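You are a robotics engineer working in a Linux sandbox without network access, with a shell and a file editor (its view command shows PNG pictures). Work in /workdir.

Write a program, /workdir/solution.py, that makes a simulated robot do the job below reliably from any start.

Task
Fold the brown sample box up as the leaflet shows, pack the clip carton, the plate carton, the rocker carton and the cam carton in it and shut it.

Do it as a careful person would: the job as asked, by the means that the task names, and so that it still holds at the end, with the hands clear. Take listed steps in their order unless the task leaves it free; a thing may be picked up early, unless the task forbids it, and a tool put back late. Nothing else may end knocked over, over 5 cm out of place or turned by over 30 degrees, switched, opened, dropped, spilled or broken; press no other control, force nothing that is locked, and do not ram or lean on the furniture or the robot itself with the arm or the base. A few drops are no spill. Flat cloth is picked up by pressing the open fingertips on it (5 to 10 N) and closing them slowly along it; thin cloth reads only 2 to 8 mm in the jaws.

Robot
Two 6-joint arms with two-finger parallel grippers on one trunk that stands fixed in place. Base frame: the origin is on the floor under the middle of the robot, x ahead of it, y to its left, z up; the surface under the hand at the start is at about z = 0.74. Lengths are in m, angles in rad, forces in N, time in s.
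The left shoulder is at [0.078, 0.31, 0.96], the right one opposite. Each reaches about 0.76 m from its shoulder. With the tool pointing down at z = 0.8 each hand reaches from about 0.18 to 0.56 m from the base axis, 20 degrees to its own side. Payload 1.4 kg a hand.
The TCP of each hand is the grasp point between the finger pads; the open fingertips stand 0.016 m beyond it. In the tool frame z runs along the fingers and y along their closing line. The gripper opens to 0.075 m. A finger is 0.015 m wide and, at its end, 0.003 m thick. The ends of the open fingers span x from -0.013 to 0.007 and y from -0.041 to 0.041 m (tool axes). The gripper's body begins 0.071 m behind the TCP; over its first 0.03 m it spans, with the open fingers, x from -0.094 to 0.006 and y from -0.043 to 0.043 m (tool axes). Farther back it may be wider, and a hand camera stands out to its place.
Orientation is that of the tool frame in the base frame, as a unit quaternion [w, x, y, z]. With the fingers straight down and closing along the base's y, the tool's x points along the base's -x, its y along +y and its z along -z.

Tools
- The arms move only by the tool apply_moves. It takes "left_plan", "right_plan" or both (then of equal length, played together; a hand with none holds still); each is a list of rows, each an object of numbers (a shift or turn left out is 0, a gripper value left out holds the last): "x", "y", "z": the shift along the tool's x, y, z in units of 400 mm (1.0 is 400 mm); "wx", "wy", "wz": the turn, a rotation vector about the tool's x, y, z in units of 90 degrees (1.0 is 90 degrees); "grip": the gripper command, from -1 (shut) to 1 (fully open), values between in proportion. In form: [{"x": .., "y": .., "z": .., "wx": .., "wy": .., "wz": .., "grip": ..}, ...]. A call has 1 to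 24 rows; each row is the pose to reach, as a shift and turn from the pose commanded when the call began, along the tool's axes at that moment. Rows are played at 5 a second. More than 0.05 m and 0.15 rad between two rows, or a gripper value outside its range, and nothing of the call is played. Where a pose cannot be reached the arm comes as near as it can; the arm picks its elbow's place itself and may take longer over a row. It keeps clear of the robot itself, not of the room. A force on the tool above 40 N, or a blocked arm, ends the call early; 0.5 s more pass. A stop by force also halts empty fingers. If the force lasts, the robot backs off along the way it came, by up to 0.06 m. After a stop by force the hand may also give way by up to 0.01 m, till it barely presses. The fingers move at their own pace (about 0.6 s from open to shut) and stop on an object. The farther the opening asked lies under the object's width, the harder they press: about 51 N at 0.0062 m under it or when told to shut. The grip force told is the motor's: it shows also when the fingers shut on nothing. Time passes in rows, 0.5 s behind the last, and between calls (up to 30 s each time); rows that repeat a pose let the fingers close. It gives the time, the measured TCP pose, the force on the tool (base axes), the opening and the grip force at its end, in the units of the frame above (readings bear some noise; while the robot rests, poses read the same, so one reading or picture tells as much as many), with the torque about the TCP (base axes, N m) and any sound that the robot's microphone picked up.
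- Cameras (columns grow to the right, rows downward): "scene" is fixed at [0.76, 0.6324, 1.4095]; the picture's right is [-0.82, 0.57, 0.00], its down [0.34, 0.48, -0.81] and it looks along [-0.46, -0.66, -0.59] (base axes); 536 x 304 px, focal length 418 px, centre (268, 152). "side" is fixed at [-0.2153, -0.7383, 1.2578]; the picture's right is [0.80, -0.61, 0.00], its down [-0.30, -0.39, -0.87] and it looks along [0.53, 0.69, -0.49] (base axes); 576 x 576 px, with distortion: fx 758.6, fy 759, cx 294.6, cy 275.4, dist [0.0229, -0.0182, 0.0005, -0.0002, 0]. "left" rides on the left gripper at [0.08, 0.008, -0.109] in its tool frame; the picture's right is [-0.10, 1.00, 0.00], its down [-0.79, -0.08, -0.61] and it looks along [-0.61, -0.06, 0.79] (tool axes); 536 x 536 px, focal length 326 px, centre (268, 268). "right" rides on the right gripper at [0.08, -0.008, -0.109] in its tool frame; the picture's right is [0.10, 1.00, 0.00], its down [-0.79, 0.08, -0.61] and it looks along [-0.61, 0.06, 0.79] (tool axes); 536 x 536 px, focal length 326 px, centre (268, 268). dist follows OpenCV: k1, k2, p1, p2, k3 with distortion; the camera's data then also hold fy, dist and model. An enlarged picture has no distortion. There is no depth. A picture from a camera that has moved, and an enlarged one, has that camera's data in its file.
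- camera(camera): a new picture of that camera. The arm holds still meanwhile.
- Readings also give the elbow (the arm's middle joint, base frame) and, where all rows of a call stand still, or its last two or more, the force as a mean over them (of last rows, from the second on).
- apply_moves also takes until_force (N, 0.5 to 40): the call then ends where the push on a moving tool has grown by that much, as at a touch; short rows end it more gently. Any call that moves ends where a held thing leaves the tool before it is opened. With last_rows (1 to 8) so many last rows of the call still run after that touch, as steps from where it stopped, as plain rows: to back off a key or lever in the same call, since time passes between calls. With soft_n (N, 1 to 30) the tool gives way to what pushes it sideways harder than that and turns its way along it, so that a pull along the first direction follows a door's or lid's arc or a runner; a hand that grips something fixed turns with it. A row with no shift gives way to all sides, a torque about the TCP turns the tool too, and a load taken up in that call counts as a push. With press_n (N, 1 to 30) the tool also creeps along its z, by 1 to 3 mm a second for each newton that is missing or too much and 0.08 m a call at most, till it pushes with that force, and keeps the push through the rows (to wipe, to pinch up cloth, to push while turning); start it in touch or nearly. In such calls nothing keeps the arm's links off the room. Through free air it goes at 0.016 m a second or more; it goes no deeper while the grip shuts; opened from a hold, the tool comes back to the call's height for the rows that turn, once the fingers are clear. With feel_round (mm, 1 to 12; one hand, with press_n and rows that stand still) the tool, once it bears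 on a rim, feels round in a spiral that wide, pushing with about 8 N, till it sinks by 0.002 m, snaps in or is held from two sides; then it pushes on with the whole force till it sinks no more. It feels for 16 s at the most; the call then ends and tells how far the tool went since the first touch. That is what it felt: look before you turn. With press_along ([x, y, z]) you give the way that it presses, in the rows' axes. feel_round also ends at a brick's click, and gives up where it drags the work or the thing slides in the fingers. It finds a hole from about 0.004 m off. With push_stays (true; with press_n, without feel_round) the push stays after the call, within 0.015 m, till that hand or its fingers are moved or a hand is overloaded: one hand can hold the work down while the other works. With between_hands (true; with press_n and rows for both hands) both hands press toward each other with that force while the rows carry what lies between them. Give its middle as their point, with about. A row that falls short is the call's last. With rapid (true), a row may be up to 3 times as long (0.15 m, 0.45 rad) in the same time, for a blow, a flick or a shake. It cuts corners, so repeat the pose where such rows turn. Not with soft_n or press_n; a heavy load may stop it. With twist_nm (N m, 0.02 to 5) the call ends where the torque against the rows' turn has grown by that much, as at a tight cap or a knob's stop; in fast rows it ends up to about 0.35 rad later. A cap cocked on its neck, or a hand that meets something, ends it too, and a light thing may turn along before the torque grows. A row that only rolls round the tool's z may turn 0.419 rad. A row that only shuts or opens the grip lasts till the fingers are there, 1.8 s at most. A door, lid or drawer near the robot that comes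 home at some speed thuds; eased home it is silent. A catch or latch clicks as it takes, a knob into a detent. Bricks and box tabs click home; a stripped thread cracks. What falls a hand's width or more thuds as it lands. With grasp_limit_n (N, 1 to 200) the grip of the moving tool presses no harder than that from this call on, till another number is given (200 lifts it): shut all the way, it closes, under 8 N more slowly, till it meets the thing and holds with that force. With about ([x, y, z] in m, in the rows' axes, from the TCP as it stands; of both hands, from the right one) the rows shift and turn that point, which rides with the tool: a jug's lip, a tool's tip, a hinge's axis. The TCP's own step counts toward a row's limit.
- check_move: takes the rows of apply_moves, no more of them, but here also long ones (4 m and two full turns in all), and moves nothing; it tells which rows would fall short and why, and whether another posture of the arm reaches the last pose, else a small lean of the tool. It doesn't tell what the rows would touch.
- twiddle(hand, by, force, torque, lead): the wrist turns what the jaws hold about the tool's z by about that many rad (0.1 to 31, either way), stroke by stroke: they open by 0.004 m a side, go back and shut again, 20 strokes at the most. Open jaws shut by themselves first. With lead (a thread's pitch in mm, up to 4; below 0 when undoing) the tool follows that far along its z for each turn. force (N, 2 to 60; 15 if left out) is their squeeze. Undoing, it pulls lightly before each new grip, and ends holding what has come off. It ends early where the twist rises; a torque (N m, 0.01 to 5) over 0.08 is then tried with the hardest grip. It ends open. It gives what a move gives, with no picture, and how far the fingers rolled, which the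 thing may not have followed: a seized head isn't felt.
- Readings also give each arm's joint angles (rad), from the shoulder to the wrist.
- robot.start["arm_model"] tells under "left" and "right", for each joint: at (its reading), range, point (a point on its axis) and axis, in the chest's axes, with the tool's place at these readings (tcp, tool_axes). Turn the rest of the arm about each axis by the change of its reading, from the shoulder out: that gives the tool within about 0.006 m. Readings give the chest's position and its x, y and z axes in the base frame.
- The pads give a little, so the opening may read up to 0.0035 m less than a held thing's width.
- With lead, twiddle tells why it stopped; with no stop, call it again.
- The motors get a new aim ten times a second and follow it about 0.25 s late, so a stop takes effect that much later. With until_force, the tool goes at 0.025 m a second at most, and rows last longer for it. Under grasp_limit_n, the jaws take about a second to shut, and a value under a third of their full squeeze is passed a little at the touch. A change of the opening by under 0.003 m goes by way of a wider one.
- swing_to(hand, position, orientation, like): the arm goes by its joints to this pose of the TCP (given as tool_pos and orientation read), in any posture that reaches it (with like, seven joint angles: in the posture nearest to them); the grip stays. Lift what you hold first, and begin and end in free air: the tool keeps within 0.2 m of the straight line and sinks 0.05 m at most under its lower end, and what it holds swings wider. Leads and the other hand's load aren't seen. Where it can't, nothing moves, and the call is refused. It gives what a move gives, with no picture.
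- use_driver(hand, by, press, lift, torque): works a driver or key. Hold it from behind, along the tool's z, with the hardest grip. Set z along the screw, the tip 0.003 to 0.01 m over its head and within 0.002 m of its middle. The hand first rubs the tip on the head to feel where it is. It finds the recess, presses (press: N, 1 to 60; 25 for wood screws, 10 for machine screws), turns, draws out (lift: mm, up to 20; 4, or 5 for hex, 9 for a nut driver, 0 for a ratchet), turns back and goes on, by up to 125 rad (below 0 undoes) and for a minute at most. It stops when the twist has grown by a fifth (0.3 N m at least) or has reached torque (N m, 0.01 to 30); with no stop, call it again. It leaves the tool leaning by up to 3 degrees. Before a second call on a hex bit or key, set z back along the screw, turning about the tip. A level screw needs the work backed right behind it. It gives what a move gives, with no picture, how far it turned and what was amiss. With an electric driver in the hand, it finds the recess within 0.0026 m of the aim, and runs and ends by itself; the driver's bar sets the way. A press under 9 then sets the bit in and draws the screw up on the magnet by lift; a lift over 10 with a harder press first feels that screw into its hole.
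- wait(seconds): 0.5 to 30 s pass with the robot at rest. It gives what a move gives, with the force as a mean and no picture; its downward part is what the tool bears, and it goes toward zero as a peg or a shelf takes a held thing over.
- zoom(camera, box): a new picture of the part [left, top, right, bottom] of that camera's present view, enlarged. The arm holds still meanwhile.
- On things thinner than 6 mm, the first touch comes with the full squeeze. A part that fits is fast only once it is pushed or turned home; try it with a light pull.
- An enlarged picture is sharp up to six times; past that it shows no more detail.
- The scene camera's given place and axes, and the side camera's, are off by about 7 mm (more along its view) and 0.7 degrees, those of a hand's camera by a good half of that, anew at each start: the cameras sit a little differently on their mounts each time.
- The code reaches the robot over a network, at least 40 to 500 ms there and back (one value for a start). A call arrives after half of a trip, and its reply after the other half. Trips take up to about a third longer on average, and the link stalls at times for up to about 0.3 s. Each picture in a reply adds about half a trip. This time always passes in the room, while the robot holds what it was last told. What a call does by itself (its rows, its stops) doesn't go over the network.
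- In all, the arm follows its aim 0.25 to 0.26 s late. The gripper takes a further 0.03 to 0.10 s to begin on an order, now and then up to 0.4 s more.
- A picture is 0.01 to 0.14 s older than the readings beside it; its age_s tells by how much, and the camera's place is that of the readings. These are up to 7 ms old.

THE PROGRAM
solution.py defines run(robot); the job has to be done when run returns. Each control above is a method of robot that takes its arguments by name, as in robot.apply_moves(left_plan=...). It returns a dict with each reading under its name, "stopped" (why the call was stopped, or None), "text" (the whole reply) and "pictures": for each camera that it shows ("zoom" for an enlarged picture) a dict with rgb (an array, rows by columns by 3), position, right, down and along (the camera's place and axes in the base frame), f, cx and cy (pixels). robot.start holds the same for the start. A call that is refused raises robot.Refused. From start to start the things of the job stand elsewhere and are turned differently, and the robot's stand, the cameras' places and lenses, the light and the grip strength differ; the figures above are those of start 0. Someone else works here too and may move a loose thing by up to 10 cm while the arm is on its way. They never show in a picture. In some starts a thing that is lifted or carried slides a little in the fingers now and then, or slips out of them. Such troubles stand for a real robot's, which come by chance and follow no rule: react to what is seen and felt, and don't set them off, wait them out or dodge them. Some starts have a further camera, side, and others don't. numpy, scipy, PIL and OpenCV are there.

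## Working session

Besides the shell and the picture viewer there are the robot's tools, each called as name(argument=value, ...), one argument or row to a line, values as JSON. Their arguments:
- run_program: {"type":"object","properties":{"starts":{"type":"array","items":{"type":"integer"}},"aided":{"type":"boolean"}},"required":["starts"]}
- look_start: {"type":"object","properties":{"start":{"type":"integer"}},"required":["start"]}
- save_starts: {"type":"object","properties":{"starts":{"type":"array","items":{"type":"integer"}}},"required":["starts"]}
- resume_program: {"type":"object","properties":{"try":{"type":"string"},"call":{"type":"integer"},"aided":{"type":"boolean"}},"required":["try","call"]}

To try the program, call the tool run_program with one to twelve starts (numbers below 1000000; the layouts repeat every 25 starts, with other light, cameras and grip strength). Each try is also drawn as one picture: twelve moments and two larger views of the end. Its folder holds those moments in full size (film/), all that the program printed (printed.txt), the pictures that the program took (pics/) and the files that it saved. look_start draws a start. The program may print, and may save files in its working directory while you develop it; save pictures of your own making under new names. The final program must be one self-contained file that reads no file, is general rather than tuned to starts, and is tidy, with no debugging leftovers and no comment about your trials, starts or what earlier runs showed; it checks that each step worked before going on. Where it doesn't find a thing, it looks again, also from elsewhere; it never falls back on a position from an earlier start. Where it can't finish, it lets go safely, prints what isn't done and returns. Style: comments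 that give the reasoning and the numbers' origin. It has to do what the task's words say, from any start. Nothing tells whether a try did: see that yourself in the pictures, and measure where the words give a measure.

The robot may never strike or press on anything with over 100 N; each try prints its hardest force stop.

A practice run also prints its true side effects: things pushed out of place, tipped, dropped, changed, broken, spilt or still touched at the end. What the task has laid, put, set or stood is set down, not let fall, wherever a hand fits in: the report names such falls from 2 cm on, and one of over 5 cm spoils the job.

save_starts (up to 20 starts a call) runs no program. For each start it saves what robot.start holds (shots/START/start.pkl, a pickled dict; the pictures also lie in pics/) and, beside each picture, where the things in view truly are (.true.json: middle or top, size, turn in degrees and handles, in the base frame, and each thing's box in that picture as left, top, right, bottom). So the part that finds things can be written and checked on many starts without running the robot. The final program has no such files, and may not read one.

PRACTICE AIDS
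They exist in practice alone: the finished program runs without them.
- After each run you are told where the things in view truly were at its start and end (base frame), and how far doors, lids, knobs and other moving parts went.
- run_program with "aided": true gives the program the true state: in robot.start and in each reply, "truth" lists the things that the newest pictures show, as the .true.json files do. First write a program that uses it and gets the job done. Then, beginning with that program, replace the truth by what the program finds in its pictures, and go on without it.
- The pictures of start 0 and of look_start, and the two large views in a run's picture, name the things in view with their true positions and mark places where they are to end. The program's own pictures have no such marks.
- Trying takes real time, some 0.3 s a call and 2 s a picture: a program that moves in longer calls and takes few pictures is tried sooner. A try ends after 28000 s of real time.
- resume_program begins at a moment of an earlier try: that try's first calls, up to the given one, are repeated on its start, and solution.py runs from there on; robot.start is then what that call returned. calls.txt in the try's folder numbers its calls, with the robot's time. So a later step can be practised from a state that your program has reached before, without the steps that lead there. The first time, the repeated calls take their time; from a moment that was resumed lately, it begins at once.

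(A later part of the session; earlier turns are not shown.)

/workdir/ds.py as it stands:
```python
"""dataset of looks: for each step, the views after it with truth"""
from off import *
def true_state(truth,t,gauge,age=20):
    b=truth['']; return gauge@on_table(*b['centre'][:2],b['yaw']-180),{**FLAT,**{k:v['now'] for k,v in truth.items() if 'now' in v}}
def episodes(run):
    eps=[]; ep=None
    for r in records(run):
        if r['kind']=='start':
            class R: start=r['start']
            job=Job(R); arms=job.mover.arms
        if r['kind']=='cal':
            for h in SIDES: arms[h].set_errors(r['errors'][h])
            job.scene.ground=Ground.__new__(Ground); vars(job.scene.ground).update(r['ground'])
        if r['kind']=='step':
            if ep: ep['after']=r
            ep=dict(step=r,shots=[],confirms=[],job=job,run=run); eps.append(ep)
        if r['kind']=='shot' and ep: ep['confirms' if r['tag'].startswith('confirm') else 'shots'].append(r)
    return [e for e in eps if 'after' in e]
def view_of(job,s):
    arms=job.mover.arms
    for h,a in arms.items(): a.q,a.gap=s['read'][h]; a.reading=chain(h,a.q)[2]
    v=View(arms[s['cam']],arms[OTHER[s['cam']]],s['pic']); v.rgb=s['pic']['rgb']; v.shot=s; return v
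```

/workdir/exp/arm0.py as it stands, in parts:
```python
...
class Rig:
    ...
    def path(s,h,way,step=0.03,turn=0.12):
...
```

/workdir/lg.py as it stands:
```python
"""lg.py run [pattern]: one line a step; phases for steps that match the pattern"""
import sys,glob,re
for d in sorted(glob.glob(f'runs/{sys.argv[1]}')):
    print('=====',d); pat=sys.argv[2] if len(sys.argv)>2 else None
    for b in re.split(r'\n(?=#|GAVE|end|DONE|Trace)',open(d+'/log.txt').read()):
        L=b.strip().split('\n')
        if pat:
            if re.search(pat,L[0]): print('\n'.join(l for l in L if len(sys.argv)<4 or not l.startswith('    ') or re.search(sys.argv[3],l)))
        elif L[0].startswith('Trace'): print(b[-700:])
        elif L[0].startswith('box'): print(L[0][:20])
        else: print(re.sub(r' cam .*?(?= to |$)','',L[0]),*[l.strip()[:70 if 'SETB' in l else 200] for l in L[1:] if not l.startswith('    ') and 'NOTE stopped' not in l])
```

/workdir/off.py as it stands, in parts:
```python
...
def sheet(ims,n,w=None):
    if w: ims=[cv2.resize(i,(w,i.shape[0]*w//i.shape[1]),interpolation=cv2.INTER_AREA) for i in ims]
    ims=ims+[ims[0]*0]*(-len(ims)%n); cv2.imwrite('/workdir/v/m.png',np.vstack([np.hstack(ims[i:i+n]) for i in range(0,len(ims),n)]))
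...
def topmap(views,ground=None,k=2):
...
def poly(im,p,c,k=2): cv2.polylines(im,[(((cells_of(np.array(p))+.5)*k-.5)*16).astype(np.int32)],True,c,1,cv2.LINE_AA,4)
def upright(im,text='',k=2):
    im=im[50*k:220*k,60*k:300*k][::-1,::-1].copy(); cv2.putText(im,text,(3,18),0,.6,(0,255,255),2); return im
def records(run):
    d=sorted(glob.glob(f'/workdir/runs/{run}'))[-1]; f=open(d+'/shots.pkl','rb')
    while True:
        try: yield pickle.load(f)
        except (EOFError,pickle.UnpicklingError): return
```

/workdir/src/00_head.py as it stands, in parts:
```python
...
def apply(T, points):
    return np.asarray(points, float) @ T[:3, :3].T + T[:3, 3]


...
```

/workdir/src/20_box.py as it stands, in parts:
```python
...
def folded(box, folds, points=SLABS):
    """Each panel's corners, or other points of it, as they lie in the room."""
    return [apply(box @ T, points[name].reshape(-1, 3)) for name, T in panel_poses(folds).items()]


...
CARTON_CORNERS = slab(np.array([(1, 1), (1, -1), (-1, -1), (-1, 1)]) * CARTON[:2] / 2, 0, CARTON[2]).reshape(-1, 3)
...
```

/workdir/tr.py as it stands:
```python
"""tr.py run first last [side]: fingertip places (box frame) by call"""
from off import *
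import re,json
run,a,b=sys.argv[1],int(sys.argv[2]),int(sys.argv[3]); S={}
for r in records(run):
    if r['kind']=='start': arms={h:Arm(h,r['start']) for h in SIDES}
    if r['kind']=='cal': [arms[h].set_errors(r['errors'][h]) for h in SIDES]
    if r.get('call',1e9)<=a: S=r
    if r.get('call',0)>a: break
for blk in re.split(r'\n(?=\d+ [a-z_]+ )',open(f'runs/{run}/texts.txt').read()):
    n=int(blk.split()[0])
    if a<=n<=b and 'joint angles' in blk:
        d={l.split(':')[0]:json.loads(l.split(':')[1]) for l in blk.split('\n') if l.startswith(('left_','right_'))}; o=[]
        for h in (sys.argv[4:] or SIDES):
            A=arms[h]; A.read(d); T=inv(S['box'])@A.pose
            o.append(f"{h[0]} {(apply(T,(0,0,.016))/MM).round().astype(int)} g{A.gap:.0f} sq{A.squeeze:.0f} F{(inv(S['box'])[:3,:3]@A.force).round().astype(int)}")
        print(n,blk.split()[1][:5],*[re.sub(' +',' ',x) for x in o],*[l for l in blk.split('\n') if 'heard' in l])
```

View /workdir/v/m.png

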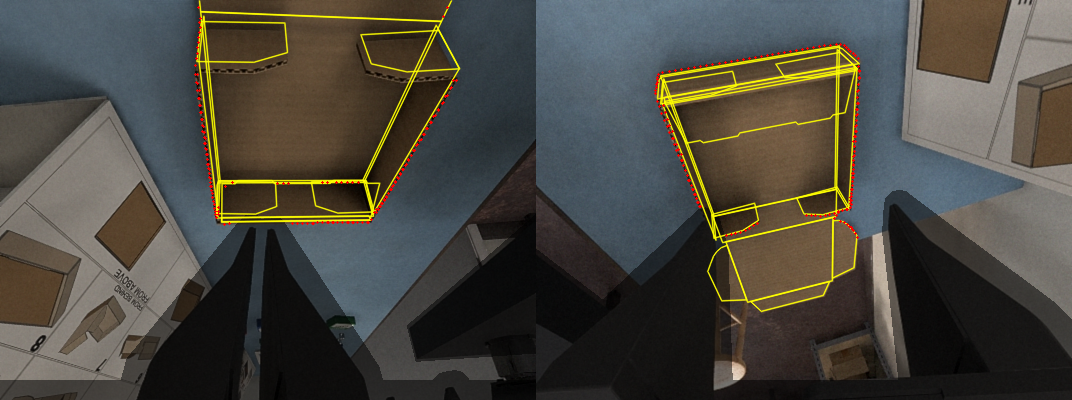

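```bash
cd /workdir && cat > t33.py <<'EOF'
from off import *
for run in sorted(glob.glob('runs/'+sys.argv[1])):
    run=os.path.basename(run); last={}; step=''
    for r in records(run):
        if r['kind']=='step': step=f"#{r['call']} {r['type']} {r['name']}"
        if r['kind']=='shot':
            for k,v in r['truth'].items():
                if 'centre' in v:
                    c=np.r_[np.array(v['centre'])*1000,v.get('yaw',0)]
                    if k in last and np.abs(c-last[k][0]).max()>6 and not(k=='' and step) and not (k and k in step): print(run,last[k][1],r['call'],step,'|',k or 'box',last[k][0].round(),(c-last[k][0]).round())
                    if v['t']>=r['t']-1: last[k]=c,r['call']
                    elif k in last: last[k]=c,last[k][1]
EOF
python3 t33.py '05[58]_*'; ls runs/058_start22; cat runs/058_start22/printed.txt | head -20
```

```text
055_start11 21 36  | cap nut [265. 410. 748. -90.] [  0. -60.   0.   0.]
055_start11 58 72 #56 Slide box | right front ear [228. -32. 742.   0.] [ 44. -14.   0.   0.]
055_start11 62 72 #56 Slide box | front wall [327. -35. 741.   0.] [ 44. -13.   1.   0.]
055_start11 62 72 #56 Slide box | wall top [328. -10. 741.   0.] [ 43. -12.   1.   0.]
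055_start11 62 72 #56 Slide box | inner wall [328.  16. 741.   0.] [ 43. -13.   1.   0.]
055_start11 62 72 #56 Slide box | left front ear [426. -34. 741.   0.] [ 44. -12.   1.   0.]
055_start11 62 72 #56 Slide box | right back ear [ 226. -232.  741.    0.] [ 46. -14.   1.   0.]
055_start11 58 72 #56 Slide box | left side [ 425. -136.  741.    0.] [ 45. -12.   1.   0.]
055_start11 62 72 #56 Slide box | back wall [ 325. -234.  741.    0.] [ 46. -13.   1.   0.]
055_start11 62 72 #56 Slide box | right lid wing [ 235. -330.  741.    0.] [ 47. -14.   1.   0.]
055_start11 58 72 #56 Slide box | left back ear [ 424. -234.  741.    0.] [ 46. -12.   1.   0.]
055_start11 62 72 #56 Slide box | left lid wing [ 413. -332.  741.    0.] [ 47. -12.   1.   0.]
055_start11 62 72 #56 Slide box | lid flap [ 323. -417.  741.    0.] [ 48. -13.   1.   0.]
055_start11 58 74 #56 Slide box | right side [ 227. -134.  741.    0.] [ 45. -14.   1.   0.]
055_start11 14 78 #74 Pinch right side | rocker [405. 415. 747. -87.] [  0. -56.   0.  -7.]
055_start11 78 87 #74 Pinch right side | right front ear [272. -46. 742.   0.] [4. 1. 7. 0.]
055_start11 78 87 #74 Pinch right side | right back ear [ 272. -246.  742.    0.] [4. 0. 7. 0.]
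055_start11 93 102 #90 Pinch right side | right front ear [276. -45. 749.   0.] [8. 0. 4. 0.]
055_start11 74 108 #105 Pinch right side | left front ear [470. -46. 742.   0.] [ 9. -1.  0.  0.]
055_start11 108 118 #105 Pinch right side | right front ear [284. -45. 753.   0.] [10.  0.  9.  0.]
055_start11 14 118 #105 Pinch right side | rocker [405. 359. 747. -94.] [  0. -56.   0.  10.]
055_start11 108 118 #105 Pinch right side | right back ear [ 281. -245.  753.    0.] [11.  0.  9.  0.]
055_start11 138 147 #136 Pinch left side | left front ear [478. -47. 742.   0.] [-4.  0.  7.  0.]
055_start11 138 147 #136 Pinch left side | left back ear [ 476. -247.  742.    0.] [-3. -1.  7.  0.]
055_start11 166 176 #164 Pinch left side | left front ear [470. -47. 754.   0.] [-10.  -1.   8.   0.]
055_start11 166 176 #164 Pinch left side | left back ear [ 469. -248.  754.    0.] [-10.   0.   8.   0.]
055_start11 287 297 #283 Pinch inner wall | right front ear [318. -78. 771.   0.] [  1. -10.   0.   0.]
055_start11 287 297 #283 Pinch inner wall | rocker [405. 303. 747. -84.] [  0.  56.   0. -10.]
055_start11 287 297 #283 Pinch inner wall | front wall [374. -54. 742.   0.] [  0. -10.  -1.   0.]
055_start11 287 297 #283 Pinch inner wall | wall top [374. -28. 742.   0.] [  1. -10.   0.   0.]
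055_start11 287 297 #283 Pinch inner wall | right side [ 290. -152.  763.    0.] [ 0. -9.  0.  0.]
055_start11 287 297 #283 Pinch inner wall | left front ear [429. -86. 771.   0.] [  0. -10.  -1.   0.]
055_start11 287 297 #283 Pinch inner wall | right back ear [ 313. -224.  770.    0.] [  0. -10.   0.   0.]
055_start11 287 297 #283 Pinch inner wall | left side [ 455. -154.  763.    0.] [  0. -11.   0.   0.]
055_start11 282 297 #283 Pinch inner wall | back wall [ 371. -253.  742.    0.] [ 0. -9. -1.  0.]
055_start11 287 297 #283 Pinch inner wall | left back ear [ 430. -229.  771.    0.] [ -1. -10.  -1.   0.]
055_start11 282 299 #283 Pinch inner wall | lid [ 370. -347.  741.    0.] [-1. -9.  0.  0.]
055_start11 282 303 #300 Pinch inner wall | right lid wing [ 281. -348.  742.    0.] [-1. -9.  0.  0.]
055_start11 282 303 #300 Pinch inner wall | left lid wing [ 459. -351.  742.    0.] [ -1. -10.   0.   0.]
055_start11 303 312 #300 Pinch inner wall | right front ear [319. -88. 771.   0.] [ -1. -10.   0.   0.]
055_start11 303 312 #300 Pinch inner wall | front wall [374. -64. 741.   0.] [  0. -11.   1.   0.]
055_start11 303 312 #300 Pinch inner wall | wall top [375. -38. 742.   0.] [  0. -11.   0.   0.]
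055_start11 303 312 #300 Pinch inner wall | right side [ 290. -161.  763.    0.] [ -1. -11.   0.   0.]
055_start11 303 312 #300 Pinch inner wall | left front ear [429. -96. 770.   0.] [ -1. -11.   0.   0.]
055_start11 303 312 #300 Pinch inner wall | right back ear [ 313. -234.  770.    0.] [  0. -11.   0.   0.]
055_start11 303 312 #300 Pinch inner wall | left side [ 455. -165.  763.    0.] [ -1. -10.   0.   0.]
055_start11 303 312 #300 Pinch inner wall | back wall [ 371. -262.  741.    0.] [ -1. -11.   1.   0.]
055_start11 303 312 #300 Pinch inner wall | left back ear [ 429. -239.  770.    0.] [ -1. -11.   0.   0.]
055_start11 299 314 #300 Pinch inner wall | lid [ 369. -356.  741.    0.] [  0. -11.   0.   0.]
055_start11 282 314 #300 Pinch inner wall | right lid wing [ 280. -357.  742.    0.] [ -1. -11.   0.   0.]
055_start11 318 327 #315 Pinch inner wall | right front ear [318. -98. 771.   0.] [ -1. -11.   0.   0.]
055_start11 318 327 #315 Pinch inner wall | front wall [374. -75. 742.   0.] [ -1. -11.  -1.   0.]
055_start11 318 327 #315 Pinch inner wall | wall top [375. -49. 742.   0.] [ -1. -11.   0.   0.]
055_start11 318 327 #315 Pinch inner wall | right side [ 289. -172.  763.    0.] [ -1. -12.   0.   0.]
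055_start11 318 327 #315 Pinch inner wall | left front ear [ 428. -107.  770.    0.] [  0. -11.   0.   0.]
055_start11 318 327 #315 Pinch inner wall | right back ear [ 313. -245.  770.    0.] [ -2. -11.   0.   0.]
055_start11 318 327 #315 Pinch inner wall | left side [ 454. -175.  763.    0.] [ -1. -12.   0.   0.]
055_start11 318 327 #315 Pinch inner wall | back wall [ 370. -273.  742.    0.] [ -1. -12.  -1.   0.]
055_start11 318 327 #315 Pinch inner wall | left back ear [ 428. -250.  770.    0.] [ -1. -12.   0.   0.]
055_start11 314 329 #315 Pinch inner wall | lid [ 369. -367.  741.    0.] [ -2. -12.   0.   0.]
055_start11 314 333 #330 Slide box | right lid wing [ 279. -368.  742.    0.] [ -1. -11.   0.   0.]
055_start11 282 333 #330 Slide box | left lid wing [ 458. -361.  742.    0.] [ -2. -22.   0.   0.]
055_start11 282 333 #330 Slide box | lid flap [ 369. -436.  742.    0.] [ -4. -32.   0.   0.]
055_start11 338 345 #330 Slide box | right front ear [ 317. -109.  771.    0.] [23.  2.  0.  0.]
055_start11 338 345 #330 Slide box | front wall [373. -86. 741.   0.] [23.  3.  1.  0.]
055_start11 338 345 #330 Slide box | wall top [374. -60. 742.   0.] [22.  3.  0.  0.]
055_start11 329 345 #330 Slide box | right side [ 288. -184.  763.    0.] [24.  3.  0.  0.]
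055_start11 338 345 #330 Slide box | inner wall [374. -37. 751.   0.] [23.  3.  0.  0.]
055_start11 338 345 #330 Slide box | left front ear [ 428. -118.  770.    0.] [23.  4.  0.  0.]
055_start11 333 345 #330 Slide box | right back ear [ 311. -256.  770.    0.] [25.  2.  0.  0.]
055_start11 329 345 #330 Slide box | left side [ 453. -187.  763.    0.] [24.  4.  0.  0.]
055_start11 338 345 #330 Slide box | back wall [ 369. -285.  741.    0.] [25.  3.  1.  0.]
055_start11 338 345 #330 Slide box | right lid wing [ 278. -379.  742.    0.] [26.  2.  0.  0.]
055_start11 333 345 #330 Slide box | left back ear [ 427. -262.  770.    0.] [25.  4.  0.  0.]
055_start11 338 345 #330 Slide box | left lid wing [ 456. -383.  742.    0.] [26.  4.  0.  0.]
055_start11 338 345 #330 Slide box | lid flap [ 365. -468.  742.    0.] [27.  3.  0.  0.]
055_start11 354 377 #348 Roll front wall | right front ear [ 340. -107.  771.    0.] [ 2. 14.  0.  0.]
055_start11 354 377 #348 Roll front wall | wall top [396. -57. 742.   0.] [ 2. -3. 33.  0.]
055_start11 354 377 #348 Roll front wall | right side [ 312. -181.  763.    0.] [3. 9. 0. 0.]
055_start11 354 377 #348 Roll front wall | inner wall [397. -34. 751.   0.] [  1. -28.  48.   0.]
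055_start11 354 377 #348 Roll front wall | left front ear [ 451. -114.  770.    0.] [ 1. 20.  0.  0.]
055_start11 354 377 #348 Roll front wall | right back ear [ 336. -254.  770.    0.] [ 3. 10.  0.  0.]
055_start11 354 377 #348 Roll front wall | left side [ 477. -183.  763.    0.] [ 3. 11.  0.  0.]
055_start11 354 377 #348 Roll front wall | back wall [ 394. -282.  741.    0.] [ 3. 11.  1.  0.]
055_start11 354 377 #348 Roll front wall | left back ear [ 452. -258.  770.    0.] [ 3. 11.  0.  0.]
055_start11 287 380 #348 Roll front wall | rocker [405. 359. 747. -94.] [  0. -56.   0.  10.]
055_start11 350 380 #348 Roll front wall | lid [ 393. -376.  741.    0.] [ 4. 11.  0.  0.]
055_start11 348 380 #348 Roll front wall | right lid wing [ 304. -377.  742.    0.] [4. 9. 0. 0.]
055_start11 350 380 #348 Roll front wall | left lid wing [ 482. -379.  742.    0.] [ 4. 11.  0.  0.]
055_start11 348 380 #348 Roll front wall | lid flap [ 392. -465.  742.    0.] [ 5. 11.  0.  0.]
055_start11 387 395 #380 Slide box | right front ear [342. -93. 771.   0.] [-11.  14.   0.   0.]
055_start11 387 395 #380 Slide box | front wall [397. -78. 757.   0.] [-10.  14.   0.   0.]
055_start11 387 395 #380 Slide box | wall top [398. -60. 775.   0.] [-11.  15.   0.   0.]
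055_start11 382 395 #380 Slide box | right side [ 315. -172.  763.    0.] [-11.  15.   0.   0.]
055_start11 387 395 #380 Slide box | inner wall [398. -62. 799.   0.] [-11.  14.   0.   0.]
055_start11 387 395 #380 Slide box | left front ear [452. -94. 770.   0.] [-10.  15.   0.   0.]
055_start11 382 395 #380 Slide box | right back ear [ 339. -244.  770.    0.] [-10.  15.   0.   0.]
055_start11 382 395 #380 Slide box | left side [ 480. -172.  763.    0.] [-11.  15.   0.   0.]
055_start11 387 395 #380 Slide box | back wall [ 397. -271.  742.    0.] [-10.  15.  -1.   0.]
055_start11 387 395 #380 Slide box | right lid wing [ 308. -368.  742.    0.] [-10.  15.   0.   0.]
055_start11 387 395 #380 Slide box | left lid wing [ 486. -368.  742.    0.] [-10.  15.   0.   0.]
055_start11 387 395 #380 Slide box | lid flap [ 397. -454.  742.    0.] [-10.  15.   0.   0.]
055_start11 382 397 #380 Slide box | left back ear [ 455. -247.  770.    0.] [-10.  15.   0.   0.]
055_start11 422 433 #415 Ear right front ear | inner wall [384. -43. 799.   0.] [ 0.  9. -1.  0.]
055_start11 422 433 #415 Ear right front ear | left front ear [438. -74. 770.   0.] [ 1. -9.  1.  0.]
055_start11 443 453 #436 Slide box | right front ear [329. -78. 771.   0.] [ 17. -28.   0.   0.]
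055_start11 443 453 #436 Slide box | front wall [384. -58. 756.   0.] [ 17. -28.   1.   0.]
055_start11 443 453 #436 Slide box | wall top [384. -38. 774.   0.] [ 18. -29.   1.   0.]
055_start11 435 453 #436 Slide box | right side [ 300. -151.  764.    0.] [ 18. -27.  -1.   0.]
055_start11 443 453 #436 Slide box | inner wall [384. -34. 798.   0.] [ 18. -30.   1.   0.]
055_start11 443 453 #436 Slide box | left front ear [439. -83. 771.   0.] [ 18. -28.   0.   0.]
055_start11 438 453 #436 Slide box | right back ear [ 324. -223.  770.    0.] [ 17. -28.   0.   0.]
055_start11 382 453 #436 Slide box | left side [ 466. -152.  763.    0.] [ 17. -28.   0.   0.]
055_start11 443 453 #436 Slide box | back wall [ 382. -251.  742.    0.] [ 17. -27.  -1.   0.]
055_start11 443 453 #436 Slide box | right lid wing [ 292. -347.  742.    0.] [ 17. -27.   0.   0.]
055_start11 438 453 #436 Slide box | left back ear [ 441. -227.  770.    0.] [ 17. -28.   0.   0.]
055_start11 443 453 #436 Slide box | left lid wing [ 471. -348.  742.    0.] [ 16. -28.   0.   0.]
055_start11 443 453 #436 Slide box | lid flap [ 381. -434.  742.    0.] [ 16. -28.   0.   0.]
055_start22 3 7  | cap nut [ 619.  315.  748. -135.] [-43. -43.   0.   0.]
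055_start22 48 59 #56 Carry clip carton | rocker [ 642.  140.  747. -129.] [79. 79.  0. -3.]
055_start22 59 69 #56 Carry clip carton | cap nut [ 576.  272.  748. -135.] [43. 43.  0.  0.]
055_start22 59 69 #56 Carry clip carton | rocker [ 721.  219.  747. -132.] [-39. -39.   0.  -7.]
055_start22 69 71 #69 Carry plate carton | rocker [ 682.  180.  747. -139.] [39. 39.  0.  7.]
055_start22 80 83 #80 Carry rocker carton | cap nut [ 619.  315.  748. -135.] [-43. -43.   0.   0.]
055_start22 83 92 #80 Carry rocker carton | cap nut [ 576.  272.  748. -135.] [43. 43.  0.  0.]
055_start22 99 111 #92 Slide box | cam carton [389. 122. 750.  11.] [ 7. 46.  0.  8.]
055_start22 99 111 #92 Slide box | left side [ 339. -255.  741.    0.] [ 71. 168.   1.   0.]
055_start22 99 111 #92 Slide box | left front ear [ 399. -173.  742.    0.] [105. 125.   0.   0.]
055_start22 99 111 #92 Slide box | front wall [ 318. -116.  741.    0.] [146. 159.   1.   0.]
055_start22 99 111 #92 Slide box | left back ear [ 280. -334.  741.    0.] [ 39. 210.   1.   0.]
055_start22 99 111 #92 Slide box | wall top [334. -95. 741.   0.] [154. 147.   1.   0.]
055_start22 99 111 #92 Slide box | back wall [ 200. -275.  741.    0.] [ 80. 242.   0.   0.]
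055_start22 99 111 #92 Slide box | inner wall [349. -75. 741.   0.] [163. 137.   0.   0.]
055_start22 99 111 #92 Slide box | right side [ 180. -137.  741.    0.] [155. 234.   1.   0.]
055_start22 99 111 #92 Slide box | right front ear [240. -55. 742.   0.] [189. 190.   0.   0.]
055_start22 99 111 #92 Slide box | right back ear [ 121. -216.  741.    0.] [123. 275.   1.   0.]
055_start22 92 111 #92 Slide box | left lid wing [ 214. -406.  741.    0.] [ 11. 254.   1.   0.]
055_start22 117 125 #114 Pinch right side | left front ear [504. -48. 742.   0.] [ 0. -7.  0.  0.]
055_start22 117 125 #114 Pinch right side | front wall [464.  43. 742.   0.] [ 1. -7.  0.  0.]
055_start22 117 125 #114 Pinch right side | wall top [488.  52. 742.   0.] [ 1. -7.  0.  0.]
055_start22 117 125 #114 Pinch right side | inner wall [512.  62. 741.   0.] [ 0. -7.  1.  0.]
055_start22 117 125 #114 Pinch right side | right front ear [429. 135. 742.   0.] [ 1. -8.  7.  0.]
055_start22 117 125 #114 Pinch right side | right back ear [244.  59. 742.   0.] [ 0. -6.  7.  0.]
055_start22 131 140 #128 Pinch right side | left side [409. -93. 742.   0.] [  2. -15.   0.   0.]
055_start22 131 140 #128 Pinch right side | left front ear [504. -55. 742.   0.] [  2. -16.   0.   0.]
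055_start22 131 140 #128 Pinch right side | front wall [465.  36. 742.   0.] [  3. -16.   0.   0.]
055_start22 127 140 #128 Pinch right side | left back ear [ 318. -130.  742.    0.] [  0. -13.   0.   0.]
055_start22 131 140 #128 Pinch right side | wall top [489.  45. 742.   0.] [  3. -15.   0.   0.]
055_start22 131 140 #128 Pinch right side | back wall [280. -38. 741.   0.] [  2. -13.   0.   0.]
055_start22 131 140 #128 Pinch right side | inner wall [512.  55. 742.   0.] [  4. -16.   0.   0.]
055_start22 131 140 #128 Pinch right side | right front ear [430. 127. 749.   0.] [  6. -16.   4.   0.]
055_start22 131 140 #128 Pinch right side | right back ear [244.  53. 749.   0.] [  5. -14.   4.   0.]
055_start22 111 140 #128 Pinch right side | left lid wing [ 225. -152.  742.    0.] [ -1. -16.   0.   0.]
055_start22 111 140 #128 Pinch right side | lid [193. -68. 741.   0.] [  2. -16.   0.   0.]
055_start22 21 140 #128 Pinch right side | lid flap [  90. -423.  741.    0.] [ 21. 307.   0.   0.]
< truncated lines 156-1014 >
...r wall | back wall [ 419. -230.  741.    0.] [ -1. -15.   0.   0.]
058_start6 417 426 #415 Pinch inner wall | left back ear [ 474. -199.  769.    0.] [ -1. -15.   0.   0.]
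058_start6 417 426 #415 Pinch inner wall | left side [ 493. -126.  764.    0.] [  0. -14.   0.   0.]
058_start6 411 432 #429 Roll front wall | right lid wing [ 337. -333.  742.    0.] [ -1. -14.   0.   0.]
058_start6 411 432 #429 Roll front wall | lid [ 426. -324.  741.    0.] [ -2. -14.   0.   0.]
058_start6 362 432 #429 Roll front wall | left lid wing [ 513. -303.  742.    0.] [  1. -33.   0.   0.]
058_start6 436 454 #429 Roll front wall | right side [ 332. -151.  764.    0.] [ -5. -20.  -2.   0.]
058_start6 436 454 #429 Roll front wall | right front ear [355. -77. 769.   0.] [ -9. -12.   5.   0.]
058_start6 436 454 #429 Roll front wall | wall top [404. -21. 742.   0.] [  0. -27.  27.   0.]
058_start6 436 454 #429 Roll front wall | right back ear [ 361. -220.  768.    0.] [ -5. -20.   5.   0.]
058_start6 432 454 #429 Roll front wall | right lid wing [ 336. -347.  742.    0.] [  4. -20.   0.   0.]
058_start6 436 454 #429 Roll front wall | inner wall [403.   3. 750.   0.] [  0. -37.  40.   0.]
058_start6 436 454 #429 Roll front wall | left front ear [461. -71. 769.   0.] [ -1. -17.   0.   0.]
058_start6 436 454 #429 Roll front wall | back wall [ 418. -245.  741.    0.] [  3. -18.   1.   0.]
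058_start6 436 454 #429 Roll front wall | left back ear [ 473. -214.  769.    0.] [  2. -17.   0.   0.]
058_start6 436 454 #429 Roll front wall | left side [ 493. -140.  764.    0.] [  1. -18.   0.   0.]
058_start9 109 122 #106 Pinch right side | right back ear [382. -19. 754.   0.] [ 6. -8.  8.  0.]
058_start9 109 122 #106 Pinch right side | right front ear [540. 104. 754.   0.] [ 6. -8.  8.  0.]
058_start9 148 158 #141 Slide box | clip carton [ 496.  160.  750. -147.] [-17.  19.   0. -21.]
058_start9 148 158 #141 Slide box | right lid wing [308. -83. 742.   0.] [-43. -81.   0.   0.]
058_start9 148 158 #141 Slide box | right back ear [390. -30. 763.   0.] [-73. -51.   0.   0.]
058_start9 148 158 #141 Slide box | back wall [439. -94. 741.   0.] [-51. -25.   0.   0.]
058_start9 148 158 #141 Slide box | lid flap [ 295. -207.  742.    0.] [  9. -75.   0.   0.]
058_start9 148 158 #141 Slide box | left lid wing [ 418. -224.  741.    0.] [  5. -22.   1.   0.]
058_start9 148 158 #141 Slide box | right side [468.  31. 764.   0.] [-106.  -24.    0.    0.]
058_start9 127 158 #141 Slide box | left back ear [ 501. -172.  742.    0.] [-24.   8.   0.   0.]
058_start9 148 158 #141 Slide box | right front ear [549.  93. 764.   0.] [-140.    4.   -1.    0.]
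058_start9 148 158 #141 Slide box | front wall [596.  28. 742.   0.] [-116.   29.    0.    0.]
058_start9 148 158 #141 Slide box | wall top [617.  44. 742.   0.] [-125.   36.    0.    0.]
058_start9 144 164 #161 Pinch left side | inner wall [637.  59. 742.   0.] [-133.   44.    0.    0.]
058_start9 141 164 #161 Pinch left side | left front ear [659. -49. 742.   0.] [-90.  63.   0.   0.]
058_start9 177 187 #175 Pinch left side | right front ear [409.  96. 763.   0.] [-7.  3.  0.  0.]
058_start9 177 187 #175 Pinch left side | front wall [480.  57. 742.   0.] [-7.  3.  0.  0.]
058_start9 177 187 #175 Pinch left side | wall top [492.  79. 742.   0.] [-7.  4.  0.  0.]
058_start9 177 187 #175 Pinch left side | inner wall [504. 102. 742.   0.] [-8.  4.  0.  0.]
058_start9 177 187 #175 Pinch left side | left front ear [569.  13. 744.   0.] [-8.  5.  5.  0.]
058_start9 189 200 #189 Pinch left side | right lid wing [ 261. -164.  742.    0.] [-8.  0.  0.  0.]
058_start9 189 200 #189 Pinch left side | lid [ 342. -201.  742.    0.] [-8.  1.  0.  0.]
058_start9 191 200 #189 Pinch left side | right back ear [311. -80. 763.   0.] [-8.  0.  0.  0.]
058_start9 191 200 #189 Pinch left side | back wall [ 384. -117.  742.    0.] [-9.  1.  0.  0.]
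058_start9 191 200 #189 Pinch left side | right side [356.   8. 764.   0.] [-10.   1.   0.   0.]
058_start9 191 200 #189 Pinch left side | left back ear [ 471. -161.  749.    0.] [-9.  3.  3.  0.]
058_start9 191 200 #189 Pinch left side | right front ear [402.  99. 763.   0.] [-11.   1.   0.   0.]
058_start9 191 200 #189 Pinch left side | front wall [473.  60. 742.   0.] [-10.   2.   0.   0.]
058_start9 191 200 #189 Pinch left side | wall top [485.  83. 742.   0.] [-11.   3.   0.   0.]
058_start9 191 200 #189 Pinch left side | inner wall [496. 106. 742.   0.] [-11.   3.   0.   0.]
058_start9 191 200 #189 Pinch left side | left front ear [561.  18. 749.   0.] [-11.   4.   4.   0.]
058_start9 204 215 #202 Pinch left side | right back ear [303. -80. 763.   0.] [-7.  2.  0.  0.]
058_start9 204 215 #202 Pinch left side | right side [346.   9. 764.   0.] [-7.  2.  0.  0.]
058_start9 204 215 #202 Pinch left side | left back ear [ 462. -158.  752.    0.] [-13.   6.   8.   0.]
058_start9 204 215 #202 Pinch left side | right front ear [391. 100. 763.   0.] [-7.  2.  0.  0.]
058_start9 204 215 #202 Pinch left side | front wall [463.  62. 742.   0.] [-7.  3.  0.  0.]
058_start9 204 215 #202 Pinch left side | wall top [474.  86. 742.   0.] [-7.  2.  0.  0.]
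058_start9 204 215 #202 Pinch left side | inner wall [485. 109. 742.   0.] [-7.  2.  0.  0.]
058_start9 204 215 #202 Pinch left side | left front ear [550.  22. 753.   0.] [-13.   6.   7.   0.]
058_start9 220 230 #218 Pinch left side | left back ear [ 449. -152.  760.    0.] [-7.  2.  3.  0.]
058_start9 220 230 #218 Pinch left side | left front ear [537.  28. 760.   0.] [-7.  3.  3.  0.]
058_start9 160 233 #218 Pinch left side | left lid wing [ 416. -242.  742.    0.] [-11.   2.   0.   0.]
058_start9 257 266 #250 Slide box | right lid wing [ 244. -163.  742.    0.] [  3. -22.   0.   0.]
058_start9 253 266 #250 Slide box | right back ear [293. -78. 763.   0.] [ -9. -16.   0.   0.]
058_start9 257 266 #250 Slide box | lid flap [ 286. -279.  742.    0.] [ 19. -15.   0.   0.]
058_start9 257 266 #250 Slide box | left lid wing [ 404. -240.  742.    0.] [12.  0.  0.  0.]
058_start9 253 266 #250 Slide box | right side [336.  11. 764.   0.] [-22. -11.   0.   0.]
058_start9 257 266 #250 Slide box | right front ear [380. 102. 763.   0.] [-35.  -6.   0.   0.]
058_start9 257 266 #250 Slide box | front wall [452.  65. 742.   0.] [-30.   4.  -1.   0.]
058_start9 257 266 #250 Slide box | wall top [464.  88. 742.   0.] [-34.   6.   0.   0.]
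058_start9 257 266 #250 Slide box | inner wall [475. 111. 742.   0.] [-37.   7.   0.   0.]
058_start9 257 266 #250 Slide box | left front ear [526.  32. 764.   0.] [-26.  15.   0.   0.]
058_start9 253 269 #250 Slide box | left side [482. -60. 764.   0.] [-13.  10.   0.   0.]
058_start9 269 285 #269 Ear left back ear | right lid wing [ 247. -185.  742.    0.] [-3. 10.  0.  0.]
058_start9 269 285 #269 Ear left back ear | lid [ 332. -209.  741.    0.] [-3.  9.  0.  0.]
058_start9 272 285 #269 Ear left back ear | right front ear [343.  99. 763.   0.] [0. 7. 0. 0.]
058_start9 277 285 #269 Ear left back ear | front wall [419.  71. 742.   0.] [1. 7. 0. 0.]
058_start9 277 285 #269 Ear left back ear | inner wall [436. 120. 742.   0.] [ 1. 12.  0.  0.]
058_start9 308 313 #306 Ear right back ear | right side [309.  10. 764.   0.] [ 7. -3.  0.  0.]
058_start9 308 313 #306 Ear right back ear | right front ear [340. 107. 763.   0.] [ 8. -3.  1.  0.]
058_start9 313 321 #306 Ear right back ear | right lid wing [ 245. -176.  742.    0.] [14.  1.  0.  0.]
058_start9 303 321 #306 Ear right back ear | lid [ 327. -199.  742.    0.] [19.  1.  0.  0.]
058_start9 313 321 #306 Ear right back ear | back wall [ 360. -112.  742.    0.] [13.  4.  0.  0.]
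058_start9 303 321 #306 Ear right back ear | left lid wing [ 411. -229.  742.    0.] [19.  3.  0.  0.]
058_start9 313 321 #306 Ear right back ear | right side [316.   7. 764.   0.] [7. 4. 0. 0.]
058_start9 308 321 #306 Ear right back ear | left back ear [ 423. -102.  769.    0.] [12.  6.  0.  0.]
058_start9 313 321 #306 Ear right back ear | left side [468. -43. 764.   0.] [11.  7.  0.  0.]
058_start9 313 321 #306 Ear right back ear | front wall [422.  77. 742.   0.] [7. 6. 0. 0.]
058_start9 313 323 #306 Ear right back ear | left front ear [500.  54. 764.   0.] [7. 8. 0. 0.]
058_start9 269 387 #383 Carry clip carton | lid flap [ 305. -294.  742.    0.] [14. 11.  0.  0.]
058_start9 412 423 #412 Pinch inner wall | right lid wing [ 263. -174.  742.    0.] [  3. -13.   0.   0.]
058_start9 414 423 #412 Pinch inner wall | lid [ 349. -199.  741.    0.] [  3. -11.   0.   0.]
058_start9 412 423 #412 Pinch inner wall | right back ear [333. -66. 769.   0.] [  1. -11.   0.   0.]
058_start9 412 423 #412 Pinch inner wall | back wall [ 378. -110.  742.    0.] [  2. -10.  -1.   0.]
058_start9 414 423 #412 Pinch inner wall | lid flap [ 321. -284.  742.    0.] [  4. -12.   0.   0.]
058_start9 412 423 #412 Pinch inner wall | left lid wing [ 433. -229.  742.    0.] [  3. -10.   0.   0.]
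058_start9 414 423 #412 Pinch inner wall | right side [331.  10. 764.   0.] [  0. -12.   0.   0.]
058_start9 414 423 #412 Pinch inner wall | left back ear [ 440. -100.  768.    0.] [ 2. -9.  0.  0.]
058_start9 414 423 #412 Pinch inner wall | right front ear [380.  69. 770.   0.] [ -1. -10.   0.   0.]
058_start9 414 423 #412 Pinch inner wall | left side [486. -40. 764.   0.] [  0. -10.   0.   0.]
058_start9 414 423 #412 Pinch inner wall | front wall [439.  79. 741.   0.] [ -1. -10.   0.   0.]
058_start9 414 423 #412 Pinch inner wall | wall top [447. 104. 742.   0.] [ -1. -10.   0.   0.]
058_start9 414 423 #412 Pinch inner wall | left front ear [481.  37. 769.   0.] [ 0. -9.  0.  0.]
058_start9 428 437 #426 Pinch inner wall | right lid wing [ 266. -187.  742.    0.] [ 3. -9.  0.  0.]
058_start9 426 437 #426 Pinch inner wall | lid [ 352. -210.  741.    0.] [ 4. -9.  0.  0.]
058_start9 428 437 #426 Pinch inner wall | right back ear [334. -77. 769.   0.] [ 2. -9.  0.  0.]
058_start9 423 437 #426 Pinch inner wall | back wall [ 380. -120.  741.    0.] [ 2. -9.  1.  0.]
058_start9 414 437 #426 Pinch inner wall | lid flap [ 325. -296.  742.    0.] [ 5. -9.  0.  0.]
058_start9 428 437 #426 Pinch inner wall | right side [331.  -2. 764.   0.] [ 1. -8.  0.  0.]
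058_start9 428 437 #426 Pinch inner wall | left back ear [ 442. -109.  768.    0.] [ 2. -8.  0.  0.]
058_start9 428 437 #426 Pinch inner wall | right front ear [379.  59. 770.   0.] [ 0. -9.  0.  0.]
058_start9 428 437 #426 Pinch inner wall | front wall [438.  69. 741.   0.] [ 0. -7.  1.  0.]
058_start9 428 437 #426 Pinch inner wall | wall top [446.  94. 742.   0.] [-1. -7.  0.  0.]
058_start9 428 437 #426 Pinch inner wall | left front ear [481.  28. 769.   0.] [ 0. -7.  0.  0.]
058_start9 412 444 #441 Pinch inner wall | left lid wing [ 436. -239.  742.    0.] [ 4. -8.  0.  0.]
058_start9 444 453 #441 Pinch inner wall | right side [332. -10. 764.   0.] [-2. -7.  0.  0.]
058_start9 444 453 #441 Pinch inner wall | wall top [445.  87. 742.   0.] [-1. -7.  0.  0.]
058_start9 459 468 #456 Pinch inner wall | right lid wing [ 267. -202.  742.    0.] [ -3. -10.   0.   0.]
058_start9 426 468 #456 Pinch inner wall | lid [ 353. -225.  741.    0.] [ -3. -10.   0.   0.]
058_start9 459 468 #456 Pinch inner wall | right back ear [334. -92. 769.   0.] [ -3. -10.   0.   0.]
058_start9 455 468 #456 Pinch inner wall | back wall [ 380. -135.  742.    0.] [-3. -9. -1.  0.]
058_start9 414 468 #456 Pinch inner wall | lid flap [ 328. -311.  742.    0.] [-3. -9.  0.  0.]
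058_start9 412 468 #456 Pinch inner wall | left lid wing [ 440. -247.  742.    0.] [ -5. -16.   0.   0.]
058_start9 459 468 #456 Pinch inner wall | right side [330. -17. 764.   0.] [-3. -9.  0.  0.]
058_start9 459 468 #456 Pinch inner wall | left back ear [ 442. -123.  768.    0.] [ -3. -10.   0.   0.]
058_start9 459 468 #456 Pinch inner wall | right front ear [377.  44. 770.   0.] [-3. -9.  0.  0.]
058_start9 459 468 #456 Pinch inner wall | left side [486. -62. 764.   0.] [ -3. -10.   0.   0.]
058_start9 459 468 #456 Pinch inner wall | front wall [436.  56. 742.   0.] [ -3. -10.  -1.   0.]
058_start9 459 468 #456 Pinch inner wall | wall top [444.  80. 742.   0.] [-3. -9.  1.  0.]
058_start9 459 468 #456 Pinch inner wall | left front ear [479.  15. 769.   0.] [ -2. -10.   0.   0.]
058_start9 473 482 #471 Pinch inner wall | right lid wing [ 264. -212.  742.    0.] [-3. -7.  0.  0.]
058_start9 426 482 #471 Pinch inner wall | lid [ 350. -235.  741.    0.] [-3. -7.  0.  0.]
058_start9 473 482 #471 Pinch inner wall | right back ear [ 331. -102.  769.    0.] [-3. -7.  0.  0.]
058_start9 471 482 #471 Pinch inner wall | back wall [ 377. -144.  741.    0.] [-3. -8.  0.  0.]
058_start9 414 482 #471 Pinch inner wall | lid flap [ 325. -320.  742.    0.] [-3. -7.  0.  0.]
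058_start9 412 482 #471 Pinch inner wall | left lid wing [ 435. -263.  742.    0.] [-3. -7.  0.  0.]
058_start9 473 482 #471 Pinch inner wall | right side [327. -26. 764.   0.] [-3. -7.  0.  0.]
058_start9 473 482 #471 Pinch inner wall | left back ear [ 439. -133.  768.    0.] [-3. -7.  0.  0.]
058_start9 473 482 #471 Pinch inner wall | right front ear [374.  35. 770.   0.] [-2. -7.  0.  0.]
058_start9 473 482 #471 Pinch inner wall | left side [483. -72. 764.   0.] [-3. -7.  0.  0.]
058_start9 473 482 #471 Pinch inner wall | front wall [433.  46. 741.   0.] [-2. -7.  1.  0.]
058_start9 473 482 #471 Pinch inner wall | wall top [441.  71. 743.   0.] [-3. -8.  0.  0.]
058_start9 473 482 #471 Pinch inner wall | left front ear [477.   5. 769.   0.] [-3. -7.  0.  0.]
058_start9 488 517 #485 Roll front wall | lid [ 347. -242.  741.    0.] [-82. 256.  90.   0.]
058_start9 493 517 #485 Roll front wall | right back ear [ 328. -109.  769.    0.] [-45. 227. 156.   0.]
058_start9 493 517 #485 Roll front wall | back wall [ 374. -152.  741.    0.] [-121.  142.  120.    0.]
058_start9 485 517 #485 Roll front wall | left lid wing [ 432. -270.  742.    0.] [-108.  275.   23.    0.]
058_start9 493 517 #485 Roll front wall | right side [324. -33. 764.   0.] [-40. 223. 185.   0.]
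058_start9 493 517 #485 Roll front wall | left back ear [ 436. -140.  768.    0.] [-74. 251.  66.   0.]
058_start9 493 517 #485 Roll front wall | right front ear [372.  28. 770.   0.] [-36. 225. 186.   0.]
058_start9 493 517 #485 Roll front wall | left side [480. -79. 764.   0.] [-80. 255.  63.   0.]
058_start9 493 517 #485 Roll front wall | wall top [438.  63. 743.   0.] [-48. 188. 179.   0.]
058_start9 493 517 #485 Roll front wall | inner wall [445.  87. 751.   0.] [-38. 154. 187.   0.]
058_start9 493 517 #485 Roll front wall | left front ear [474.  -2. 769.   0.] [-65. 245.  98.   0.]
058_start9 493 519 #485 Roll front wall | back wall [253. -10. 861.   0.] [ 44. 110. -10.   0.]
calls.txt
film
film.png
log.txt
pics
printed.txt
shots.pkl
solution.py
texts.txt
cam carton: the cam carton is not in the jaws
left side: stopped in row 6 (left hand): the arm was blocked (hand on something outside); the commanded pose is now the measured one
```

```bash
cd /workdir && sed -i "s/if 'centre' in v:/if 'centre' in v and (k=='' or k in CARTON_COLOURS):/" t33.py && python3 t33.py '05[58]_*' | head -24
```

```text
055_start22 99 111 #92 Slide box | cam carton [389. 122. 750.  11.] [ 7. 46.  0.  8.]
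058_start22 223 234 #215 Slide box | clip carton [580.   9. 750.  39.] [  7.   5.   0. -11.]
058_start22 223 234 #215 Slide box | cam carton [438. 182. 750.   0.] [ 18.  84.   0. -17.]
058_start22 258 268 #251 Slide box | cam carton [456. 266. 750. -17.] [ 2. 17.  0. -5.]
058_start22 391 399 #383 Ear right back ear | cam carton [458. 284. 750. -22.] [-381.  199. -740. -114.]
058_start9 148 158 #141 Slide box | clip carton [ 496.  160.  750. -147.] [-17.  19.   0. -21.]
```

```bash
cd /workdir && python3 lg.py 058_start22 | cut -c1-150 | sed -n '9,24p'; python3 tr.py 058_start22 389 399 | cut -c1-170; cat > t34.py <<'EOF'
from ds import *
E=episodes('058_start22'); job=E[0]['job']; ims=[]
V=[view_of(job,r) for r in records('058_start22') if r['kind']=='shot' and r['call']<56]
top=topmap(V,job.scene.ground)
for c in (215,251,383):
    e=[e for e in E if e['step']['call']==c][0]; im=top.copy(); s=e['step']
    for p in folded(s['box'],s['folds']): poly(im,p[:len(p)//2],(0,255,255))
    for T in s['cartons'].values(): poly(im,apply(T,CARTON_CORNERS[:4]),(255,255,255))
    ims.append(upright(im,str(c)))
sheet(ims,3,440)
EOF
python3 t34.py
```

```text
#158 Pinch Rside r35 => 366,-69,-41 {Rside: 65}
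#175 Pinch Rside r51 => 367,-70,-41 {Rside: 77}
#191 Carry plate l19 to 580,340,0 => 576,342,7 {}
#203 Carry rocker l23 to 580,260,0 => 592,255,-6 {}
#215 Slide box l30 to 420,90,-20 => 419,64,-29 {}
#237 Carry to 240,-300,0 SETBACK lift the cam is not in the jaws => 452,267,-18 {}
#251 Slide box l32 to 420,90,-20 => 420,87,-22 {Rside: 69}
#271 Pinch Rside l11 => 420,87,-22 {Rside: 80}
#290 Pinch Lside l22 SETBACK lift stopped in row 6 (Lhand): the arm was blocked (hand on so => 416,88,-21 {Lside: 20}
#304 Pinch Lside l30 => 406,91,-20 {Lside: 31}
#316 Pinch Lside l46 => 405,91,-20 {Lside: 64}
#331 Pinch Lside l51 => 403,93,-20 {Lside: 75}
#347 Pinch Lside l49 => 399,95,-19 {Lside: 79}
#363 Ear Lback ear r31 => 398,96,-19 {Lback ear: 96}
#383 Ear Rback ear r20 NOTE heard: thud => 413,99,-17 {Rback ear: 30}
#402 Ear Rback ear r27 => 418,102,-16 {Rback ear: 96}
389 apply r [ -24 -278 201] g5 sq0 F[ 0 -1 0] l [-78 47 25] g2 sq32 F[2 0 7]
390 swing r [-140 -83 83] g5 sq0 F[-1 -3 1] l [-78 47 25] g2 sq32 F[1 1 7]
392 apply r [-141 -83 22] g5 sq0 F[ 0 -1 1] l [-78 47 25] g2 sq31 F[1 1 7]
393 apply r [-74 -82 30] g5 sq0 F[-6 -7 3] l [-70 52 25] g2 sq32 F[3 1 5]
394 apply r [-80 -76 30] g5 sq0 F[ 4 -8 8] l [-69 53 25] g2 sq32 F[0 3 8]
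396 apply r [-46 -72 78] g5 sq0 F[ 0 -1 -2] l [-69 53 25] g2 sq32 F[1 2 6] heard: thud
397 apply r [-46 -72 78] g5 sq0 F[ 1 0 -1] l [-80 47 81] g40 sq0 F[ 1 0 -1]
398 swing r [-46 -72 79] g5 sq0 F[2 2 0] l [-67 168 195] g40 sq0 F[ 0 0 -2]
```

View /workdir/v/m.png

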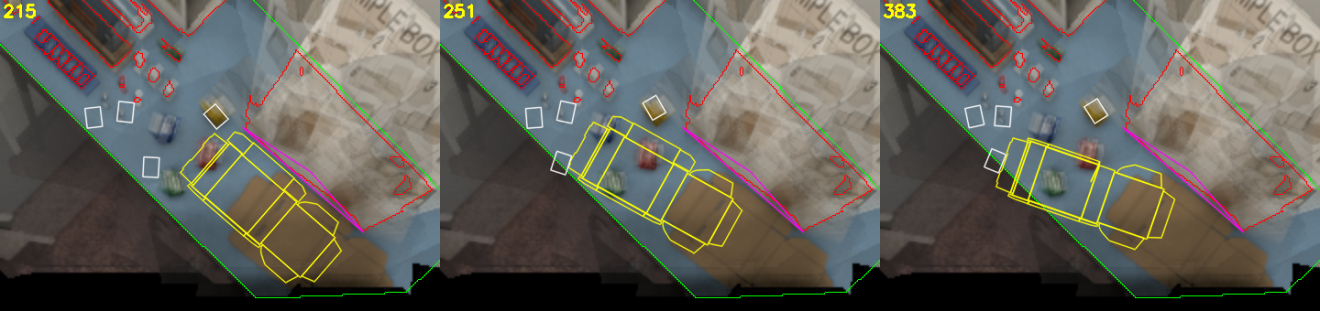

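```bash
cd /workdir && python3 lg.py '058*' 'Ear' 'sweep' | grep -v NOTE | tr -d '\n' | sed 's/#/\n#/g; s/=====[^#]*//g; s/  */ /g; s/gap[^F]*//g; s/=> [-0-9,]*//g' | cut -c1-190; python3 lg.py '058_start22' 'Carry rocker' | cut -c1-110 | tail -9
```

```text
#247 Ear Lback ear r33 cam 137 lean 20>-90 x105 | cam 95 lean 40>83 x80 sweep: err 3,-4,3 F -3,-1,1 {Lside: 84, Lback ear: 172}  {Lback ear: 95}
#268 Ear Rback ear r21 cam 135 lean 20>-45 x-138 | cam 85 lean 40>97 x-80 sweep: err 3,-4,-1 F 3,-1,1 {Rside: 84, Rback ear: 172, Lside: 80, Lback ear: 94}  {Rback ear: 95}
#288 Ear Lfront ear l35 cam -137 lean 20>90 x108 | cam -95 lean 40>-83 x80 sweep: err 13,-4,9 F -1,2,1 {Rside: 80, Lfront ear: 163, Rback ear: 95, Lside: 83}  {Lfront ear: 88}
#309 Ear Rfront ear l19 cam 178 lean 20>45 x-141 | cam -87 lean 29>-101 x-80 sweep: err -4,-2,2 F 2,0,0 {Rfront ear: 172, Rside: 84, Lfront ear: 88}  {Rfront ear: 93}#254 Ear Lback ear r35 c
#274 Ear Rback ear r21 cam 135 lean 20>-45 x-137 | cam 85 lean 40>97 x-80 sweep: err 2,-3,1 F 2,-2,1 {Lback ear: 96, Rback ear: 172, Rside: 84, Lside: 77}  {Rback ear: 96}
#292 Ear Lfront ear l34 cam -135 lean 20>135 x111 | cam -95 lean 40>-83 x80 sweep: err 10,0,5 F 0,0,0 {Lback ear: 89, Rback ear: 96, Rside: 79, Lfront ear: 172, Lside: 84}  {Lfront ear: 93, 
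#312 Ear Rfront ear l15 cam 96 lean 35>45 x-115 | cam -85 lean 40>-97 x-80 sweep: err -4,2,0 F 2,1,-1 {Rfront ear: 172, Rside: 84, Lfront ear: 93}  {Rfront ear: 94}#363 Ear Lback ear r31 cam
#383 Ear Rback ear r20 cam -178 lean 20>-45 x-138 | cam 87 lean 29>101 x-80 sweep: err -10,-36,11 F 4,-8,8 {Lback ear: 96, Rback ear: 58}  {Rback ear: 30}
#402 Ear Rback ear r27 cam -178 lean 20>-45 x-121 | cam 87 lean 29>101 x-80 sweep: err 4,0,2 F 3,0,0 {Lside: 79, Rside: 84, Rback ear: 172}  {Rback ear: 96}
#421 Ear Lfront ear l25 cam -135 lean 20>135 x111 | cam -95 lean 40>-83 x80 sweep: err 9,0,4 F 0,1,-1 {Lside: 84, Lfront ear: 172, Rside: 80, Rback ear: 95}  {Lfront ear: 93}
#442 Ear Rfront ear l23 cam 180 lean 0>-180 x-125 | cam -85 lean 40>-97 x-80 sweep: err -5,1,-1 F 1,1,-1 {Lfront ear: 93, Rside: 84, Rfront ear: 172}  {Rfront ear: 95}#283 Ear Lback ear r18 
#305 Ear Rback ear r27 cam -178 lean 20>-45 x-140 | cam 87 lean 29>101 x-80 sweep: err -7,-35,9 F 4,-9,5 {Rside: 83, Rback ear: 90, Lback ear: 94}  {Rback ear: 51}
#324 Ear Rback ear r27 cam -178 lean 20>-45 x-103 | cam 87 lean 29>101 x-80 sweep: err 3,-1,-1 F 4,-1,0 {Rback ear: 172, Lside: 78}  {Rback ear: 97}
#343 Ear Lfront ear l34 cam -135 lean 20>135 x112 | cam -95 lean 40>-83 x80 sweep: err 11,-2,9 F -2,1,0 {Rside: 80, Rback ear: 97, Lfront ear: 172, Lside: 83}  {Lfront ear: 93}
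#363 Ear Rfront ear l28 cam 178 lean 20>45 x-143 | cam -87 lean 29>-101 x-80 sweep: err -3,0,-1 F 3,-1,0 {Rside: 83, Rfront ear: 172, Lfront ear: 93}  {Rfront ear: 94}#269 Ear Lback ear r21 
#288 Ear Lback ear r23 cam 135 lean 20>-135 x80 | cam 95 lean 40>83 x80 sweep: err 1,-5,4 F -3,-4,2 {Lback ear: 172}  {Lback ear: 97}
#306 Ear Rback ear r24 cam -178 lean 20>-45 x-138 | cam 87 lean 29>101 x-80 sweep: err -13,-30,8 F 5,-7,7 {Rback ear: 88, Rside: 82, Lback ear: 97}  {Rback ear: 48}
#324 Ear Rback ear r27 cam -178 lean 20>-45 x-104 | cam 87 lean 29>101 x-80 sweep: err 2,-1,-2 F 4,0,1 {Rback ear: 172, Lside: 78}  {Rback ear: 95}
#342 Ear Lfront ear l34 cam -135 lean 20>135 x111 | cam -95 lean 40>-83 x80 sweep: err 12,-2,9 F -2,1,0 {Rback ear: 95, Rside: 77, Lside: 83, Lfront ear: 170}  {Lfront ear: 92}
#363 Ear Rfront ear l23 cam 180 lean 0>-180 x-125 | cam -85 lean 40>-97 x-80 sweep: err -5,0,-2 F 3,0,-1 {Rside: 84, Rfront ear: 172, Lfront ear: 91}  {Rfront ear: 94}
  => 497,245,0 {}
#203 Carry rocker l23 cam -139 lean 30>-139 x-112 | to 580,260,0
    down: err 2,1,3 gap 62/62 sq 0 F -2,-1,2 
    grip: err 2,1,2 gap 41/42 sq 22 F -1,-1,1 
    lift: err -1,-1,-5 gap 41/42 sq 22 F -1,-1,-2 
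    lower: err 1,0,16 gap 41/42 sq 22 F -3,-3,9 
    open: err 2,1,11 gap 49/49 sq 0 F 0,-1,2 
    leave: err -2,-3,-6 gap 49/49 sq 0 F -4,-2,0 
  => 592,255,-6 {}
```

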